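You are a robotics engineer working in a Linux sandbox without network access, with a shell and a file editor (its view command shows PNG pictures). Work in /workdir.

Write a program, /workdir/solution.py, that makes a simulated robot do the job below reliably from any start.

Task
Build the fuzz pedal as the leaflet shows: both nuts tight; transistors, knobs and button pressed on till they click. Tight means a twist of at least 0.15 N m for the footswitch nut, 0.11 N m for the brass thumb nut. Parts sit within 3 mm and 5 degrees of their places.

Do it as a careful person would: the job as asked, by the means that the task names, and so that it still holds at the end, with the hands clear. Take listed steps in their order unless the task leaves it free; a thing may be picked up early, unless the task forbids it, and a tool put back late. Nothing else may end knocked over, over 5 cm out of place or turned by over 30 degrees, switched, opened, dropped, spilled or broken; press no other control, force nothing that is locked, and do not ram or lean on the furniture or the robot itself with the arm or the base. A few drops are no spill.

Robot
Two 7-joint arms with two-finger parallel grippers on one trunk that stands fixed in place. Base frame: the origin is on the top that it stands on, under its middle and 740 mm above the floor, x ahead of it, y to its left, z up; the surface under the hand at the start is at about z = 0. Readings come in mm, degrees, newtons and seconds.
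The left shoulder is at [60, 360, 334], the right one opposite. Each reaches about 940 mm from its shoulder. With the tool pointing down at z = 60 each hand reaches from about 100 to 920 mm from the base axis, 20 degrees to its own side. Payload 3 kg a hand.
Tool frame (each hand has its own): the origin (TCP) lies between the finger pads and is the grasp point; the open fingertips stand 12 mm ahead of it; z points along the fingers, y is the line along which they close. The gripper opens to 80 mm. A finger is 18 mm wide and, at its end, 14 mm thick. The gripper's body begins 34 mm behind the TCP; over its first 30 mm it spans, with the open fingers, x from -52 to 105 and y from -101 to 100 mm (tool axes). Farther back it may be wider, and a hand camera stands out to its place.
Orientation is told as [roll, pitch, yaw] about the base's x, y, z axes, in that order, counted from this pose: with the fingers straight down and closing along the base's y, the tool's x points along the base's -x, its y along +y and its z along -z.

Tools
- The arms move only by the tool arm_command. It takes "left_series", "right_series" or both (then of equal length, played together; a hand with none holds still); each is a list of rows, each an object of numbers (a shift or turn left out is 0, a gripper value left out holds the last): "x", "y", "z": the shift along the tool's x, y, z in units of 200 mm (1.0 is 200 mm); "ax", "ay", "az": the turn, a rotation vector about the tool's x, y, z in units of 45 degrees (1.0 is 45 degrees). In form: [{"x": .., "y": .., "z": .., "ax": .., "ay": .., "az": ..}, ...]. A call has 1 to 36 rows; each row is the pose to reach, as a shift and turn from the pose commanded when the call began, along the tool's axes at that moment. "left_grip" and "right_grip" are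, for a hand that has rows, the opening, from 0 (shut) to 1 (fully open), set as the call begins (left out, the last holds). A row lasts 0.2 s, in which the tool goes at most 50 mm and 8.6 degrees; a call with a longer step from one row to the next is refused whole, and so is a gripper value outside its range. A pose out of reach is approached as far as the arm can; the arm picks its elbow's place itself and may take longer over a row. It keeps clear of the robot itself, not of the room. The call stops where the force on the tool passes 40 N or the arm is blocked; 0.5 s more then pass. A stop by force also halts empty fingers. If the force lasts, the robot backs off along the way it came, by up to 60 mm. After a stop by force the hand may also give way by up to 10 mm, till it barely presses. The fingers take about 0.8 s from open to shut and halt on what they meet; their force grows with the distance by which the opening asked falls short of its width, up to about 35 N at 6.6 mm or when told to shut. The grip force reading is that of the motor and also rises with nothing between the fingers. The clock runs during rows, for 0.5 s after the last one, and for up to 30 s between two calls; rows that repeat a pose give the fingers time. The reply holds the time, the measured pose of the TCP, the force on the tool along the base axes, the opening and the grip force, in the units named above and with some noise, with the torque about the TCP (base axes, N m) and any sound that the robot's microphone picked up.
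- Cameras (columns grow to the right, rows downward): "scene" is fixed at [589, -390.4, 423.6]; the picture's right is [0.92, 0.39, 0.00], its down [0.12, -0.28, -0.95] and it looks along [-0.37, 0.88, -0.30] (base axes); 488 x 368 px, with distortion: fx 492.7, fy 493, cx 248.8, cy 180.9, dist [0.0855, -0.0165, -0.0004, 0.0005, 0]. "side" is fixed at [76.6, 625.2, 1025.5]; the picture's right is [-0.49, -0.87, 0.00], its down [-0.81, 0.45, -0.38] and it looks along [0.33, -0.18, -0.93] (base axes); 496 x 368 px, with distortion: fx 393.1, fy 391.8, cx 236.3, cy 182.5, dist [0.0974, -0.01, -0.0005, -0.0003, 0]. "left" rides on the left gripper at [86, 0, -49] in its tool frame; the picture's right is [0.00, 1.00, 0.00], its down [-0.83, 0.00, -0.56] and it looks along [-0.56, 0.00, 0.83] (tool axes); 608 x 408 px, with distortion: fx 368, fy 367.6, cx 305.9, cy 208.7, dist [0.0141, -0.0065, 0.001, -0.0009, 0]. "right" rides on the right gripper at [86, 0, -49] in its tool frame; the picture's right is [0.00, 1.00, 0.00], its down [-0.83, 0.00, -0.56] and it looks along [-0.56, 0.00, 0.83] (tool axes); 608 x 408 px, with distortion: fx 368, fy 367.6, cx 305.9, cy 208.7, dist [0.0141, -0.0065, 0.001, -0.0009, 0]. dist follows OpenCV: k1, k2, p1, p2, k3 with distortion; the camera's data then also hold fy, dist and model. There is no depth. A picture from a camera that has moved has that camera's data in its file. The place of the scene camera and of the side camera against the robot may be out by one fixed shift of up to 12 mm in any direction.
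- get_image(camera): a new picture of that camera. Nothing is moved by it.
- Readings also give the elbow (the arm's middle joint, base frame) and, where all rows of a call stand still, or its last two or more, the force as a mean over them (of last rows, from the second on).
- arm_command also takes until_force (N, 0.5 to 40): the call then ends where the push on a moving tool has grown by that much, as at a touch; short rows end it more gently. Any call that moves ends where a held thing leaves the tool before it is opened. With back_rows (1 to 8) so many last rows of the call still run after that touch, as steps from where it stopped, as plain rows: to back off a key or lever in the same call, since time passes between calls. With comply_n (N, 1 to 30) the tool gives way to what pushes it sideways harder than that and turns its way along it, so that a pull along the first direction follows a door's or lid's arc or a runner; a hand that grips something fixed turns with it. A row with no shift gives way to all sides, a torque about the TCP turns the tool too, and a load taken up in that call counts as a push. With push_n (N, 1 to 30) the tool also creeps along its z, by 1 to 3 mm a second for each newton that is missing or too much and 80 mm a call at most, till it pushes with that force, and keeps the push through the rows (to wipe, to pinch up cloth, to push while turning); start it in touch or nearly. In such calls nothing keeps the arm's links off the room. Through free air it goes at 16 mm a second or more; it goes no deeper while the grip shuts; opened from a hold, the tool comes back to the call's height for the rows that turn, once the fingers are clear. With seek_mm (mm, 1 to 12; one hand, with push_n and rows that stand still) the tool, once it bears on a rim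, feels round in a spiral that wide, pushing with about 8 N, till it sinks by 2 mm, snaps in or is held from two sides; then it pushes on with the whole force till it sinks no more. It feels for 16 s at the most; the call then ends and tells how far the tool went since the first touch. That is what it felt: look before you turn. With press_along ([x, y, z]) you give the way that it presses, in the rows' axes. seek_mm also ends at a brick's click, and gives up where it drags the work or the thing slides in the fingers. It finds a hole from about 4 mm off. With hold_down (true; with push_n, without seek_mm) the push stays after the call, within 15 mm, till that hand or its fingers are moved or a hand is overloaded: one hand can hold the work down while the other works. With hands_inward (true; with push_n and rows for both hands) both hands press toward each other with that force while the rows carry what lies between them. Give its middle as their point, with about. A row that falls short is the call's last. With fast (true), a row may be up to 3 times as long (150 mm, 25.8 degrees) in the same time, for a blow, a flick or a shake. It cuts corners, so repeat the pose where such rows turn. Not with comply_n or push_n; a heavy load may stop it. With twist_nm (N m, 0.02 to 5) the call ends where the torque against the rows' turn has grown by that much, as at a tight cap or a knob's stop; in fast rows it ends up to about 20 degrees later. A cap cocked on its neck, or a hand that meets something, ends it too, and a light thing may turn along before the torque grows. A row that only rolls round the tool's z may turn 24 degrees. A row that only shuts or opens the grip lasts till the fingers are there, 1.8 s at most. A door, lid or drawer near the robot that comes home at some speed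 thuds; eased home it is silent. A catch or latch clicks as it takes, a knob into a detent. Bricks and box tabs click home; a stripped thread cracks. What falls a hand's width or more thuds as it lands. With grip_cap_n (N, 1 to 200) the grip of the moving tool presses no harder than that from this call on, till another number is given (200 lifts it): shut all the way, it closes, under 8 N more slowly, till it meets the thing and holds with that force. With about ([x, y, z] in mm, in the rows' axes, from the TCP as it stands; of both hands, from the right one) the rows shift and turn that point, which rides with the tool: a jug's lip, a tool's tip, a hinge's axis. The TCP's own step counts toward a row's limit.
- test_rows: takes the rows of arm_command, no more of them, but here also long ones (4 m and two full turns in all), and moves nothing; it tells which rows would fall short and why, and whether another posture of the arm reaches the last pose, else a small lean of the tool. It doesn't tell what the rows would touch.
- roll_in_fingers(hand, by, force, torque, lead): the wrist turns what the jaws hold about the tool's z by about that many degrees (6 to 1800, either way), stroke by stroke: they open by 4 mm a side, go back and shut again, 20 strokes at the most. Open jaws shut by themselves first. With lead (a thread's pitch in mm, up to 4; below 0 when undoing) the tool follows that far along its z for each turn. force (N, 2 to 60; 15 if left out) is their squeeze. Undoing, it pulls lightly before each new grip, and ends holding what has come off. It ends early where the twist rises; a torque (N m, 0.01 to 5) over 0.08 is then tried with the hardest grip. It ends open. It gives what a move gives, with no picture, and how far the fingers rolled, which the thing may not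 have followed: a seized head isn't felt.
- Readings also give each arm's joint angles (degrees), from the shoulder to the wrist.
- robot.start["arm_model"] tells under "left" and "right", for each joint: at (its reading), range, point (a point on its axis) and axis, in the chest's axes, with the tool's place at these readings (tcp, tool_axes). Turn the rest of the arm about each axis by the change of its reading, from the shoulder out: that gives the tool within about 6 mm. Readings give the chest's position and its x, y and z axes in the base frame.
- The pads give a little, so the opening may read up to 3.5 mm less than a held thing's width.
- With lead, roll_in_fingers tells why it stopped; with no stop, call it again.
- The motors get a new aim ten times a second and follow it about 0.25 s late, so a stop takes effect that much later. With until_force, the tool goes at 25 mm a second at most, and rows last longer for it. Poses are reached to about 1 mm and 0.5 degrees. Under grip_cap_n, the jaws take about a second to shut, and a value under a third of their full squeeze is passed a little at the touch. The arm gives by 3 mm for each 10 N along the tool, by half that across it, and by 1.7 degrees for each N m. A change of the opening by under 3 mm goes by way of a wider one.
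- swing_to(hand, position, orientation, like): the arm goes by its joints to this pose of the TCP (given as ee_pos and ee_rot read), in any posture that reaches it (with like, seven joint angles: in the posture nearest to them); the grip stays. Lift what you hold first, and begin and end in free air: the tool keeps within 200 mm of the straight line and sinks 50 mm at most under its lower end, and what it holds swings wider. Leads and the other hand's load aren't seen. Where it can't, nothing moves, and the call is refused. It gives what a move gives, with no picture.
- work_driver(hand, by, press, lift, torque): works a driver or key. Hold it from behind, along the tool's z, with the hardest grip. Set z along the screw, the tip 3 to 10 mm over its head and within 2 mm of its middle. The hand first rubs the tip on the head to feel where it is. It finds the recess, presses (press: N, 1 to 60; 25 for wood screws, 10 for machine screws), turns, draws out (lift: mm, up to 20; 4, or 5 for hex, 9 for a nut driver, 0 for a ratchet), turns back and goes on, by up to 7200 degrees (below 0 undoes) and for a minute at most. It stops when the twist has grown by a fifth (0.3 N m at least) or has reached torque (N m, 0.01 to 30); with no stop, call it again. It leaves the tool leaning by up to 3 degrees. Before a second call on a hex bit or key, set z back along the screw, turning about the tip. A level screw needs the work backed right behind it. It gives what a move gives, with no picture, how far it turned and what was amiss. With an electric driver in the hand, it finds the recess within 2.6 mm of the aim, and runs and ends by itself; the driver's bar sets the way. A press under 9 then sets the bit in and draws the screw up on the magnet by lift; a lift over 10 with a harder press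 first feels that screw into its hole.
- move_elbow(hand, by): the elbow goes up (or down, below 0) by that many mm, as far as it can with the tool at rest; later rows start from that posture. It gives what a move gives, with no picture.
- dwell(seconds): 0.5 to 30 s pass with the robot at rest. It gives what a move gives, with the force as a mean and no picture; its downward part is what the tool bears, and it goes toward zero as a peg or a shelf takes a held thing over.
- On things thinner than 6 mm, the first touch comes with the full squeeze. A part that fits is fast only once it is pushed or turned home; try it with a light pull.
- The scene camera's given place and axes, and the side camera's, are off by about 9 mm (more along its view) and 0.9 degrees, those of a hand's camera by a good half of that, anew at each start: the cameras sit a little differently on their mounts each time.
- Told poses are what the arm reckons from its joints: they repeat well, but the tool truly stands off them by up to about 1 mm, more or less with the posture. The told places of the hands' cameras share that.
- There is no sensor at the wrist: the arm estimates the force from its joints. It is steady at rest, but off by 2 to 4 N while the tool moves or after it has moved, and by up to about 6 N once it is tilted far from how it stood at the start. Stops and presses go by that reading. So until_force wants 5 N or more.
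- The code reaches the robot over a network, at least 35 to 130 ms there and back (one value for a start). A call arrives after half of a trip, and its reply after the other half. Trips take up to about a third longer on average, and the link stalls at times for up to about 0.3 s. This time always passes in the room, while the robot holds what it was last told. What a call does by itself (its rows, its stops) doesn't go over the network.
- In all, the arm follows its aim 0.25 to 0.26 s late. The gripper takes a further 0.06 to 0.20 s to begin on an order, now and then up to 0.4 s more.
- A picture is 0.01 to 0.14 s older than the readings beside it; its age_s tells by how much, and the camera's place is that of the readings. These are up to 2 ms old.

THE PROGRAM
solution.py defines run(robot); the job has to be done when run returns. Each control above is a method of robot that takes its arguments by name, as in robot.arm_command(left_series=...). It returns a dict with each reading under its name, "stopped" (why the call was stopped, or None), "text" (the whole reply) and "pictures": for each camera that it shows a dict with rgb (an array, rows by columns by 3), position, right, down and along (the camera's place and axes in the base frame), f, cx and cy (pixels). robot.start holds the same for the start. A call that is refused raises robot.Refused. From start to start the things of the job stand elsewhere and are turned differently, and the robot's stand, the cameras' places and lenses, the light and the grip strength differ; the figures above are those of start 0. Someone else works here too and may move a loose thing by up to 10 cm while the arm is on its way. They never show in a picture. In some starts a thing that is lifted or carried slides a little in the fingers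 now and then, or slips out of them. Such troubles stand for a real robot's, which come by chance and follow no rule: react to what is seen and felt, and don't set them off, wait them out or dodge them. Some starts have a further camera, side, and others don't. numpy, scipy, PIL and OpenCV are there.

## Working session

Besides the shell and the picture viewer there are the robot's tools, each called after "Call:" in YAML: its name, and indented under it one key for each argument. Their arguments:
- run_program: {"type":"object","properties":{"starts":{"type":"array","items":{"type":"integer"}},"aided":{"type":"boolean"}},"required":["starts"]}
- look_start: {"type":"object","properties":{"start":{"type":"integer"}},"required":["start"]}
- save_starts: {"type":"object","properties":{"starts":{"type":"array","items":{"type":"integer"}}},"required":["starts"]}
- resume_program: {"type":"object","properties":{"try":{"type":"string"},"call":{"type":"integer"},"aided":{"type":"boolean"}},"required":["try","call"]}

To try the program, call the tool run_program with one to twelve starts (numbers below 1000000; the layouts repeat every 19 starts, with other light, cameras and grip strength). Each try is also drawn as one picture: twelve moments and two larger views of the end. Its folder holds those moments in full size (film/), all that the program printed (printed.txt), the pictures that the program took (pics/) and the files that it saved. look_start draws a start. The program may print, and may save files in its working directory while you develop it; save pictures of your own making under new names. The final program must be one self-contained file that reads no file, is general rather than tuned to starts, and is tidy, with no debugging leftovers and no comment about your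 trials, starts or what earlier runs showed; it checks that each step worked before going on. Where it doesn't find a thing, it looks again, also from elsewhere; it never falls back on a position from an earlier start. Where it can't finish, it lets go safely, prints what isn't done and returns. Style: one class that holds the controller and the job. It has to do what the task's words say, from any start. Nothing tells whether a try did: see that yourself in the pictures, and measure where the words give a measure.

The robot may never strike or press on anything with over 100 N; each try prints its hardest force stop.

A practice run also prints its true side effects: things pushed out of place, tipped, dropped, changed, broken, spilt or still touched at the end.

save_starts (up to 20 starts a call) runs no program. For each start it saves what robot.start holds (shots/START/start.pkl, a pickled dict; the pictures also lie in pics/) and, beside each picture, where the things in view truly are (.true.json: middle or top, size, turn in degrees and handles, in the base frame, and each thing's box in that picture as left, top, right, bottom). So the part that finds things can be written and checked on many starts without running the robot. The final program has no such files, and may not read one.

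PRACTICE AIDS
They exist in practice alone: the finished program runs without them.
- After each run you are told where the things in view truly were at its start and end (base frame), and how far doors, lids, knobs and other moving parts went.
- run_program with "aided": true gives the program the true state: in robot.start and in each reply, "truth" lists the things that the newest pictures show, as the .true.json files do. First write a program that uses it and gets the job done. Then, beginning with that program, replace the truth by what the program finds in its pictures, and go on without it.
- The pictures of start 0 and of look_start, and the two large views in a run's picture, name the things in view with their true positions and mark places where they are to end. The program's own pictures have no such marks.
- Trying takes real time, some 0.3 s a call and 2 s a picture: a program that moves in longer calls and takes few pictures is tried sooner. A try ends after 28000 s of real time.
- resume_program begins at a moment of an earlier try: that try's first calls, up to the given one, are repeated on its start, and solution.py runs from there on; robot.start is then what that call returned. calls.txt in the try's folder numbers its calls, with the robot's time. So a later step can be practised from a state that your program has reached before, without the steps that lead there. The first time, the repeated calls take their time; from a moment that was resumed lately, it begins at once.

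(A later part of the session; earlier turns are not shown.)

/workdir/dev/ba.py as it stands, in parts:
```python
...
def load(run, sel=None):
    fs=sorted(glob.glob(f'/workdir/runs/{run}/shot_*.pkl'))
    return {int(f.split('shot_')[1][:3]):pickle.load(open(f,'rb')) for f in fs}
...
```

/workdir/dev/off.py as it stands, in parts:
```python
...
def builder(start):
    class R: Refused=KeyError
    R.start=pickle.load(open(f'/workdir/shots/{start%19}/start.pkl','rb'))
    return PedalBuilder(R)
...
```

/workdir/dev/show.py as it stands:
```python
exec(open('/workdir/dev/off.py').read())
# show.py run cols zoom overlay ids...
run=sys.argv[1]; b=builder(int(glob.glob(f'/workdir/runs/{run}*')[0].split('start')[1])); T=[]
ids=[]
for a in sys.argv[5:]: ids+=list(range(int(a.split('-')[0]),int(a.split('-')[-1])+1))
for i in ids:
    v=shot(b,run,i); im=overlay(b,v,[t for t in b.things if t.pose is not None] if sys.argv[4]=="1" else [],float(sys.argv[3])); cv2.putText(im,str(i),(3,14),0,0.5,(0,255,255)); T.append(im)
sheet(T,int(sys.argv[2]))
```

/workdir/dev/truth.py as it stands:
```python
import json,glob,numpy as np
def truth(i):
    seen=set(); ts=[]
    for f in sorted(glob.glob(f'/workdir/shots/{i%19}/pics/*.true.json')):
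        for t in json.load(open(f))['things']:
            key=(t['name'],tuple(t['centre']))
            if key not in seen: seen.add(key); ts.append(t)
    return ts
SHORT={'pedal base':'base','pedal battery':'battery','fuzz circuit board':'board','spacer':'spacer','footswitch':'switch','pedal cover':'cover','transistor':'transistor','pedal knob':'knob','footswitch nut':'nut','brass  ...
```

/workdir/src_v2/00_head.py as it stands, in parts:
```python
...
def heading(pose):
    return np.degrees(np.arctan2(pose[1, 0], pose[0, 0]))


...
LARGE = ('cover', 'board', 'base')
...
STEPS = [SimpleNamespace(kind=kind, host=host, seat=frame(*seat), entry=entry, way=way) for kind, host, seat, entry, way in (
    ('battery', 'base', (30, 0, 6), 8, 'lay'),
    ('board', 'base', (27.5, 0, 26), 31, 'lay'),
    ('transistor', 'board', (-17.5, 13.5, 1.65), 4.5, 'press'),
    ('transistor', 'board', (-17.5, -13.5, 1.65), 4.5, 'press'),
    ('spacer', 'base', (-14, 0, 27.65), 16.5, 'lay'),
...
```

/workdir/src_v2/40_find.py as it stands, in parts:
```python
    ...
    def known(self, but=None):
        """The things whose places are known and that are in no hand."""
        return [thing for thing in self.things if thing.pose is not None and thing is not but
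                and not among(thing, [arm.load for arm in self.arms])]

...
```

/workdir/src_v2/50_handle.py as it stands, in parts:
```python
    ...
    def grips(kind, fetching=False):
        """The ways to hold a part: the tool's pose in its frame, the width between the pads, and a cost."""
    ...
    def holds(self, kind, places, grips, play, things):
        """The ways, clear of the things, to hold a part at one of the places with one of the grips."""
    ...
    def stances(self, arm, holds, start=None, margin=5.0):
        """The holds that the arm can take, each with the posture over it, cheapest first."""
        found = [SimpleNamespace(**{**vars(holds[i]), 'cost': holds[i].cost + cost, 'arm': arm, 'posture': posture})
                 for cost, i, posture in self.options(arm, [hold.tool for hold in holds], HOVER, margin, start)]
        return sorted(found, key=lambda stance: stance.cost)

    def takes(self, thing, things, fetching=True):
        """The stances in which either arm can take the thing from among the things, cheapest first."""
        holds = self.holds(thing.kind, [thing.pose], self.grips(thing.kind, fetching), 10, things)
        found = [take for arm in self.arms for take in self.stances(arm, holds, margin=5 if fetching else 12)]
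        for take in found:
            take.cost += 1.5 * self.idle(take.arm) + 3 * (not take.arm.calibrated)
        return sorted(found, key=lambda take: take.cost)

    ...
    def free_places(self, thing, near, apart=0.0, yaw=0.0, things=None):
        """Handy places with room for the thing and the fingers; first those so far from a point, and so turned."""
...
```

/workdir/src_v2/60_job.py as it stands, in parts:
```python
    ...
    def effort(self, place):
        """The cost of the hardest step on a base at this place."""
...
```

```bash
cd /workdir && for f in runs/0{29,3,40}*/trace.txt; do grep -H -B4 "slipped out" $f | grep -E "slipped out|in hand|grip |>" | sed 's/runs.//; s/.trace.txt//' | sed -E "s/'orientation.*\]\}//" | cut -c1-260 | tr -s ' '; done; ls runs/0{29,3,40}*/trace.txt | wc -l; grep -c "STEP" runs/0{29,30,31,32,33,40}*/trace.txt | sed 's/runs.//; s/.trace.txt//' | tr '\n' ' '; grep -H "SLID" runs/0*/trace.txt | cut -c1-60
```

```text
032_start69-[201s #85 p32] in hand battery 0.60 47 [ 0.63 0.44 -0. -0. 0. 0.13] 25.70
032_start69-[203s #87 p32] true in hand [-1. -1. -0.3] tilt 0 yaw 0
032_start69-[203s #87 p33] in hand battery 0.79 47 [-0.95 0.25 0.33 0.05 -0.22 0.22] 25.70
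032_start69-[209s #90 p33] > arm_command {} stopped in row 1 (right hand): the held thing left the tool; the commanded pose is now the measured one | 
032_start69:[209s #90 p33] SETBACK the battery slipped out of the fingers
032_start72-[1636s #1155 p136] in hand knob 0.83 80 [ 1.06 -0.23 0. -0. 0. -0. ] 15.80
032_start72-[1638s #1157 p136] true in hand [ 0.9 -0.2 0.3] tilt 0 yaw -105
032_start72-[1638s #1157 p137] in hand knob 0.77 80 [-0.09 0.03 0.2 -0. 0.07 0. ] 15.80
032_start72-[1643s #1159 p137] > swing_to {'hand': 'right', 'position': [412.6949377746774, 150.89707156615708, 89.35449273934901], stopped (right hand): the held thing left the tool; the commanded pose is now the measured one | heard: thud / stops so far: 
032_start72:[1643s #1159 p137] SETBACK the knob slipped out of the fingers
033_start31-[483s #329 p93] true in hand [ 0.1 0.2 -0.3] tilt 0 yaw 155
033_start31-[483s #329 p94] in hand 0.65 99 [ 0.25 0.03 0. 0. -0. 0. ]
033_start31-[487s #331 p94] > swing_to {'hand': 'left', 'position': [385.9100946818128, -23.60291124158852, 201.98213000720187], stopped (left hand): the held thing left the tool; the commanded pose is now the measured one | stopped (left hand): the held th
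033_start31:[487s #331 p94] SETBACK the footswitch nut slipped out of the fingers
040_start100-[407s #279 p81] true in hand [ 0.9 -0.5 -0.1] tilt 0 yaw 0
040_start100-[407s #279 p82] in hand 0.32 38 [ 0. 0.37 0.12 -0. -0. -0.12]
040_start100-[411s #281 p82] > swing_to {'hand': 'left', 'position': [391.8309304845194, 44.99476525528846, 112.05217963856688], stopped (left hand): the held thing left the tool; the commanded pose is now the measured one | stopped (left hand): the held th
040_start100:[411s #281 p82] SETBACK the footswitch slipped out of the fingers
27
030_start45:0 031_start45:0 032_start57:2 032_start58:0 032_start59:8 032_start60:0 032_start61:0 032_start62:0 032_start63:0 032_start64:8 032_start68:0 032_start69:1 032_start70:0 032_start72:13 033_start22:13 033_start24:13 033_start26:10 033_start31:13 033_start76:2 040_start100:7 040_start102:9 040_start107:10 040_start95:2 040_start96:13 040_start98:13 runs/033_start22/trace.txt:[224s #158 p55] SLID
runs/033_start22/trace.txt:[743s #508 p119] SLID
runs/033_start22/trace.txt:[767s #529 p126] SLID
runs/033_start24/trace.txt:[391s #273 p92] SLID
runs/033_start26/trace.txt:[161s #90 p35] SLID
runs/033_start26/trace.txt:[300s #225 p71] SLIDgrep: runs/029*/trace.txt: No such file or directory
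ls: cannot access 'runs/029*/trace.txt': No such file or directory
grep: runs/029*/trace.txt: No such file or directory
```

```bash
cd /workdir && python3 dev/show.py 040_start100 3 1 0 82-87; grep -B8 -A3 "slipped out" runs/040_start100/trace.txt | cut -c1-150
```

```text
[399s #272 p79] pick footswitch left 2.72 [  0.   0.  22.   0. 180.   0.]
[402s #274 p80] locate footswitch 0.69 202 [-0.71  0.47 -0.01 -0.   -0.    2.15]
[403s #276 p81] locate footswitch 0.57 402 [-0.04 -0.    0.17 -0.    0.    0.27]
[407s #278 p81] gripped [ 0.21  0.09  0.26  0.1  -0.   -0.09] 19.70 [1.4 0.3 1.6]
[407s #279 p81]     true in hand [ 0.9 -0.5 -0.1] tilt 0 yaw 0
[407s #279 p82] in hand 0.32 38 [ 0.    0.37  0.12 -0.   -0.   -0.12]
[411s #281 p82]   > swing_to {'hand': 'left', 'position': [391.8309304845194, 44.99476525528846, 112.05217963856688], 'orientation': [-0.0999998737822
[411s #281 p82] swing ended elsewhere left [ -76.   11.   30. -145.  -13.  155. -106.] [ -76.   11.   30. -146.  -13.  155. -106.]
[411s #281 p82] SETBACK the footswitch slipped out of the fingers
[415s #286 p84] survey 2 ['l', 'l'] [ 0  0 90]
[434s #301 p91] swing ended elsewhere left [ -52.    2.  -18. -129.    2.  123.  -41.] [ -47.    2.  -23. -129.    2.  123.  -41.]
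[443s #307 p94] swing ended elsewhere left [  33.   -5.  -63. -135.   -5.  124.  -41.] [  28.   -4.  -58. -135.   -4.  124.  -42.]
```

View /workdir/pics/s.png

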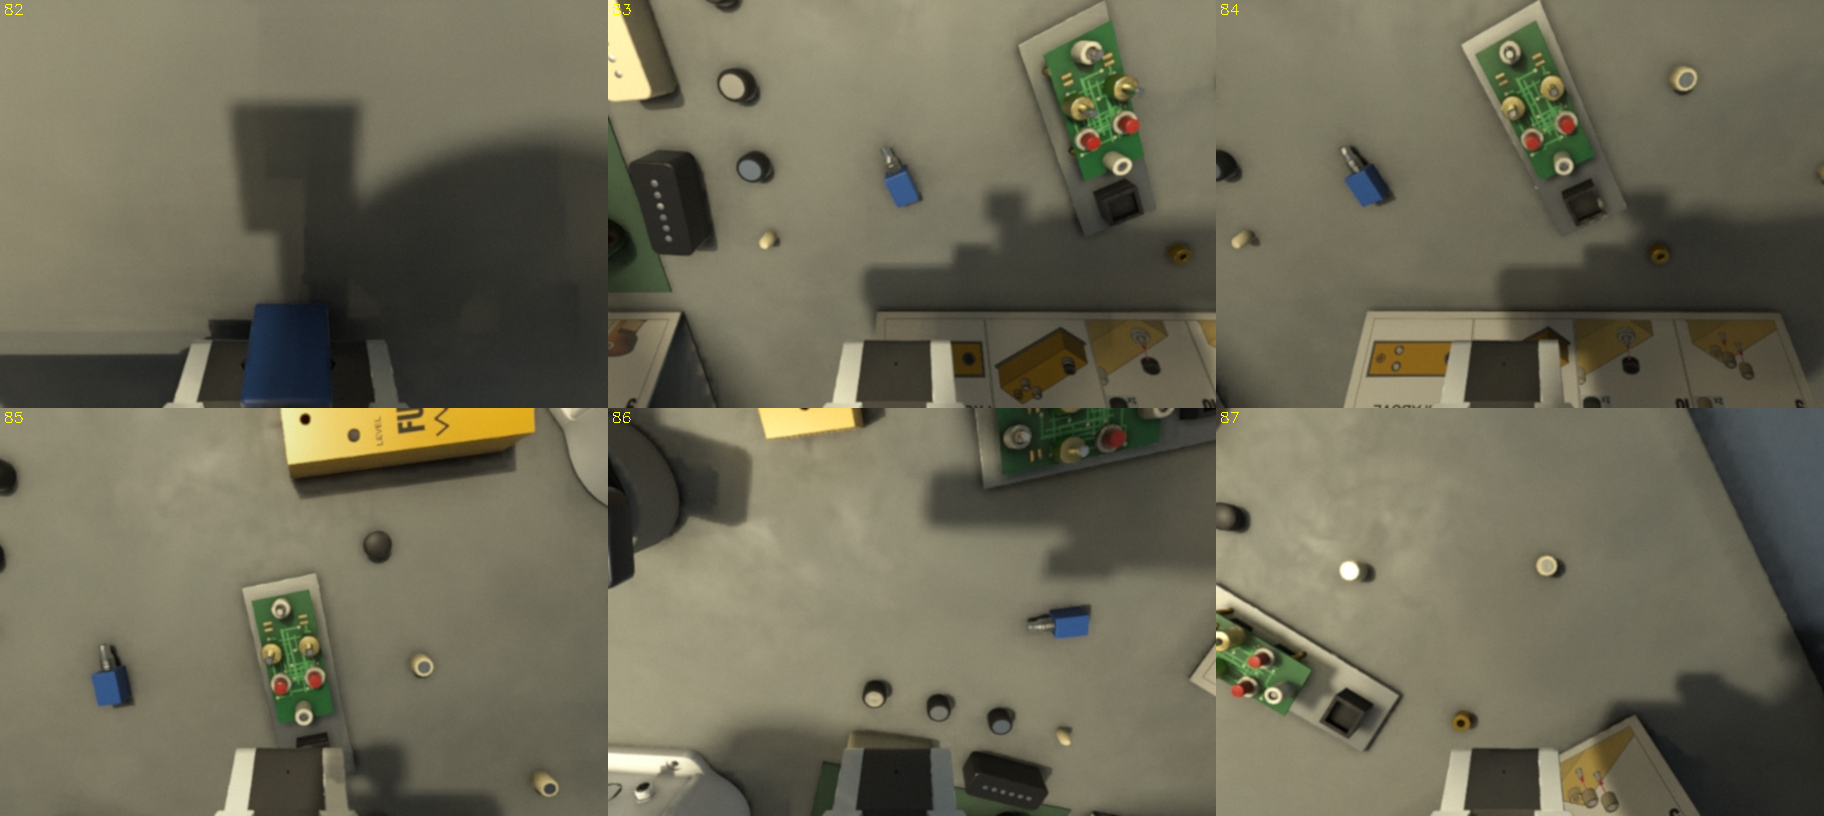

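```bash
cd /workdir && grep -vE "true in hand|swing|locate|in hand|gripped|grip " runs/040_start95/trace.txt | cut -c1-120 | tr -s ' ' | sed -n '1,42p' | grep -v found; cat > dev/t24.py <<'E'
exec(open('/workdir/dev/off.py').read())
b=builder(95); d=pickle.load(open(sorted(glob.glob('/workdir/runs/040_start95/state_*.pkl'))[0],'rb')); b.things=d['things']; b.wall=d['wall']; b.leaflet=d['leaflet']
for a,s in zip(b.arms,d['arms']): a.camera,a.calibrated=s[:2]; a.q=a.parked
print(b.wall,b.leaflet[:2,3],[(t.kind,t.pose[:2,3].round()) for t in b.things if t.pose is not None and t.kind in LARGE],[a.calibrated for a in b.arms])
base=b.things[0]; print('effort',b.effort(base.pose))
board=[t for t in b.things if t.kind=='board'][0]; seat=base.pose@STEPS[1].seat
for arm in b.arms:
    H=b.holds('board',[seat],b.grips('board'),5,b.known(board)); print(arm.name,len(H),[(round(s.cost,1),round(heading(s.grip.pose))) for s in b.stances(arm,H)])
print([(t.arm.name,round(t.cost,1),round(heading(t.grip.pose))) for t in b.takes(board,b.known(board),False)])
for p in b.free_places(board,seat[:3,3],yaw=heading(seat)):
    board.pose=p; print(p[:2,3],round(heading(p)),[(t.arm.name,round(t.cost,1),round(heading(t.grip.pose))) for t in b.takes(board,b.known(board),False)])
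E
python3 dev/t24.py
```

```text
[14s #9 p1] room 846.50 [522. 562.5 1. ] 0.92
[60s #39 p13] survey 12 ['l', 'l', 'l', 'l', 'l', 'l', 'l', 'l', 'l', 'l', 'l', 'r'] [ 0 10 119 171 190 48]
[108s #60 p21] calibrated left base 8 0.83 [ 2.34 -1.86 5.82 -0.27 0.32 -0.32]
[108s #60 p21] room 848.00 [514. 568. 1.] 3.18
[108s #60 p21] ==== STEP battery
[108s #60 p21] pick base left 4.66 [-14. 0. 42. 173.87 -46.59 0. ]
[163s #77 p25] pick battery left 4.45 [ 0. 0. 16. 180. -0. 0.]
[183s #94 p30] over [ 0.49 -0.29 -11.04 0.1 0.1 -0.12]
[184s #95 p30] down 7 [ 0.4 -0.5 -7.24 0.1 0.1 -0.12] [ 0.6 -0.8 1.5]
[186s #97 p30] down 7 [ 0.6 0.4 -6.94 0.1 0.2 -0.12] [ 0.8 -1.4 -0.2]
[190s #101 p30] down 7 [-0.7 -0.2 -7.24 0.1 0.1 -0.12] [-0.3 -0.7 -0.1]
[192s #103 p30] down 7 [ 0.11 0.39 0.86 -0.2 -0.2 0.27] [ 0.2 -1.3 0.7]
[196s #107 p31] confirm battery 0.94 79 [ 1.13 -0.37 0.07 0. 0. -0.18]
[196s #107 p31] true seat battery [ 1.4 -0.6] foot 6.00 want 6.51 tilt 0
[196s #107 p31] saved 107
[196s #107 p31] ==== STEP board
[196s #107 p31] pick board left 10.03 [ 10.5 14.5 34.98 -154.77 -41.47 -56.33]
[222s #121 p35] pick board left 7.01 [ 10.5 14.5 34.98 -132.41 -76.45 -48.19]
[248s #133 p39] pick board left 6.89 [ 10.5 14.5 34.98 -132.41 -76.45 -48.19]
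[271s #146 p43] SETBACK the board is out of reach
[272s #147 p43] pick board left 8.09 [ 10.5 -14.5 34.35 -116.4 -116.4 -20.53]
[299s #161 p47] pick board left 8.33 [ 10.5 14.5 34.98 -154.77 -41.47 -56.33]
[314s #166 p49] SETBACK the fingers met something on the way to the board
[315s #167 p49] pick board left 8.48 [ 10.5 14.5 34.98 -37.98 141.73 11.61]
848.0 [511. 568.] [('base', array([171., 689.])), ('board', array([267., 399.])), ('cover', array([398., 705.]))] [True, False]
effort 2.874638274113092
left 2 [(np.float64(2.1), 0), (np.float64(2.2), 180)]
right 2 []
[]
[200. 598.] 0 []
[260. 598.] 0 []
[200. 598.] 180 []
[305. 433.] 0 []
[305. 433.] 60 []
[335. 628.] 0 []
[290. 403.] -30 [('right', np.float64(7.7), 0), ('right', np.float64(9.6), 180)]
[260. 403.] -60 [('right', np.float64(11.9), 0), ('right', np.float64(16.0), 180)]
[335. 388.] 0 []
[305. 448.] -150 []
```

```bash
cd /workdir && sed -n '/STEP board/,/STEP transistor/p' runs/040_start100/trace.txt | cut -c1-110 | tr -s ' ' | sed -E 's/^\[[0-9]+s //' | awk '/down 7/{printf "%s,%s,%s ", $6,$7,$8; next}{print}' | head -40; grep calibrated runs/040_start*/trace.txt | cut -c10-140 | tr -s ' '
```

```text
#118 p43] ==== STEP board
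#118 p43] pick board right 4.83 [ 10.5 0. 17. 180. -0. 0. ]
#123 p44] locate board 0.78 572 [-0.78 -0.9 0.31 -0. 0. 0.19]
#125 p45] locate board 0.74 1095 [-0.03 0.01 -0.03 -0. -0. 0.02]
#127 p45] gripped [ 0.71 0.04 -0.62 0.2 0.1 0.05] 43.90 [ 1.9 -0.7 0.8]
#128 p45] true in hand [ 0.1 -0.4 -0. ] tilt 0 yaw 0
#128 p46] in hand 0.61 232 [-0.01 -0.05 -0.23 0. -0. 0.23]
#132 p46] true in hand [-0.2 0.1 2.2] tilt 3 yaw -3
#132 p47] locate base 0.73 758 [ 0.21 0.21 0.33 0. 0. -0.13]
#132 p47] grip board 0.34 0.34 242 [ 0.03 -0.02 -0.57 0. -0.3 0. ]
#134 p47] true in hand [-0.5 -0.7 2.5] tilt 3 yaw -3
#134 p48] locate base 0.74 1138 [-0.03 -0.05 0.26 0. 0. -0.02]
#134 p48] grip board 0.32 0.32 242 [ 0.08 -0.01 -0.61 -0. -0.35 -0. ]
#137 p48] over [ -0.32 0.27 -33.69 -0.3 0.3 -0.02]
-0.31,-0.61,-27.49 0.43,0.57,-27.79 -1.31,0.23,-27.29 -0.3,1.32,-27.59 0.44,-1.4,-14.58 2.56,2.11,-7.29 -1.18,-6.99,-0.1 1.4,-0.64,-6.78 0.83,-6.79,-0.1 2.06,-0.18,-6.48 0.98,-7.5,0. #167 p48] SETBACK the board did not go in
#170 p48] true in hand [ 1.4 -1. -1.5] tilt 12 yaw -6
#170 p49] grip board 0.16 0.22 249 [ 0.49 -0.03 -0.66 -0. -0.31 -0. ]
#173 p49] pick board right 3.36 [ 10.5 0. 17. 180. -0. 0. ]
#175 p50] locate board 0.73 591 [ 0.31 1.44 0.14 -0. 0. -7.05]
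#177 p51] locate board 0.69 1115 [-0.16 -0.06 -0.06 0. -0. 0.08]
#179 p51] gripped [-0.34 0.01 -0.04 0.2 0.1 0.07] 43.90 [ 1.3 -0.6 1.8]
#180 p51] true in hand [ 0.1 -0. 0.1] tilt 0 yaw 0
#180 p52] in hand 0.54 224 [-0. -0.02 0.21 0. -0. 0.34]
#183 p52] true in hand [ 0.3 -0.5 -0.1] tilt 0 yaw 0
#183 p53] locate base 0.70 676 [-5.1 -1.84 0.06 -0. 0. -1.14]
#183 p53] grip board 0.44 0.39 227 [-0.13 0.01 -0.17 0. 0.46 0. ]
#185 p53] true in hand [ 0.4 0.5 -0.2] tilt 0 yaw 0
#185 p54] locate base 0.65 1104 [-0.11 -0.06 -0.02 0. 0. -0.04]
#185 p54] grip board 0.41 0.42 222 [ 0.03 -0.04 0.07 -0. -0.05 -0. ]
#187 p54] over [ -0. -0.15 -33.89 -0.1 -0.1 -0.14]
0.42,-0.49,-0.1 #192 p55] confirm board 0.84 590 [-0.04 -0.52 0.54 0. -0. -0.25]
#192 p55] true seat board [-0. 0.1] foot 26.00 want 25.98 tilt 0
#192 p55] saved 192
#192 p55] ==== STEP transistor
start100/trace.txt:[110s #63 p25] calibrated right base 8 0.75 [ 0.89 -1.53 1.71 0.39 0.34 0.38]
start100/trace.txt:[140s #81 p33] calibrated left base 8 0.72 [ 3.03 -2.96 0.65 -0.11 0.11 -0.08]
start102/trace.txt:[82s #53 p22] calibrated left base 8 0.80 [ 1.18 -5.71 -5.61 -0.11 -0.15 0.48]
start102/trace.txt:[110s #71 p29] calibrated right cover 7 0.95 [-1.49 -4.85 1.51 0.05 -0.45 0.35]
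start107/trace.txt:[78s #46 p20] calibrated left cover 8 0.96 [-0.73 0.45 -0.96 -0.01 0.33 0.4 ]
start107/trace.txt:[272s #181 p64] calibrated right base 8 0.79 [-2.19 -2.78 -4.31 0.17 0.02 0.09]
start95/trace.txt:[108s #60 p21] calibrated left base 8 0.83 [ 2.34 -1.86 5.82 -0.27 0.32 -0.32]
start96/trace.txt:[94s #53 p22] calibrated left board 8 0.74 [ 0.38 1.44 4.23 0.37 -0.1 0.31]
start96/trace.txt:[121s #70 p29] calibrated right cover 7 0.97 [ 0.04 5.52 -6.81 0.17 -0.19 -0.3 ]
start98/trace.txt:[87s #48 p20] calibrated right board 8 0.82 [ 7.25 -4.92 -3.92 0.48 0.17 -0.21]
start98/trace.txt:[117s #67 p28] calibrated left board 8 0.77 [-3.88 -0.54 2.18 -0.68 0.07 0.23]
```

```bash
cd /workdir && python3 dev/show.py 040_start100 3 1 1 45-48 55 56
```

```text
(no output)
```

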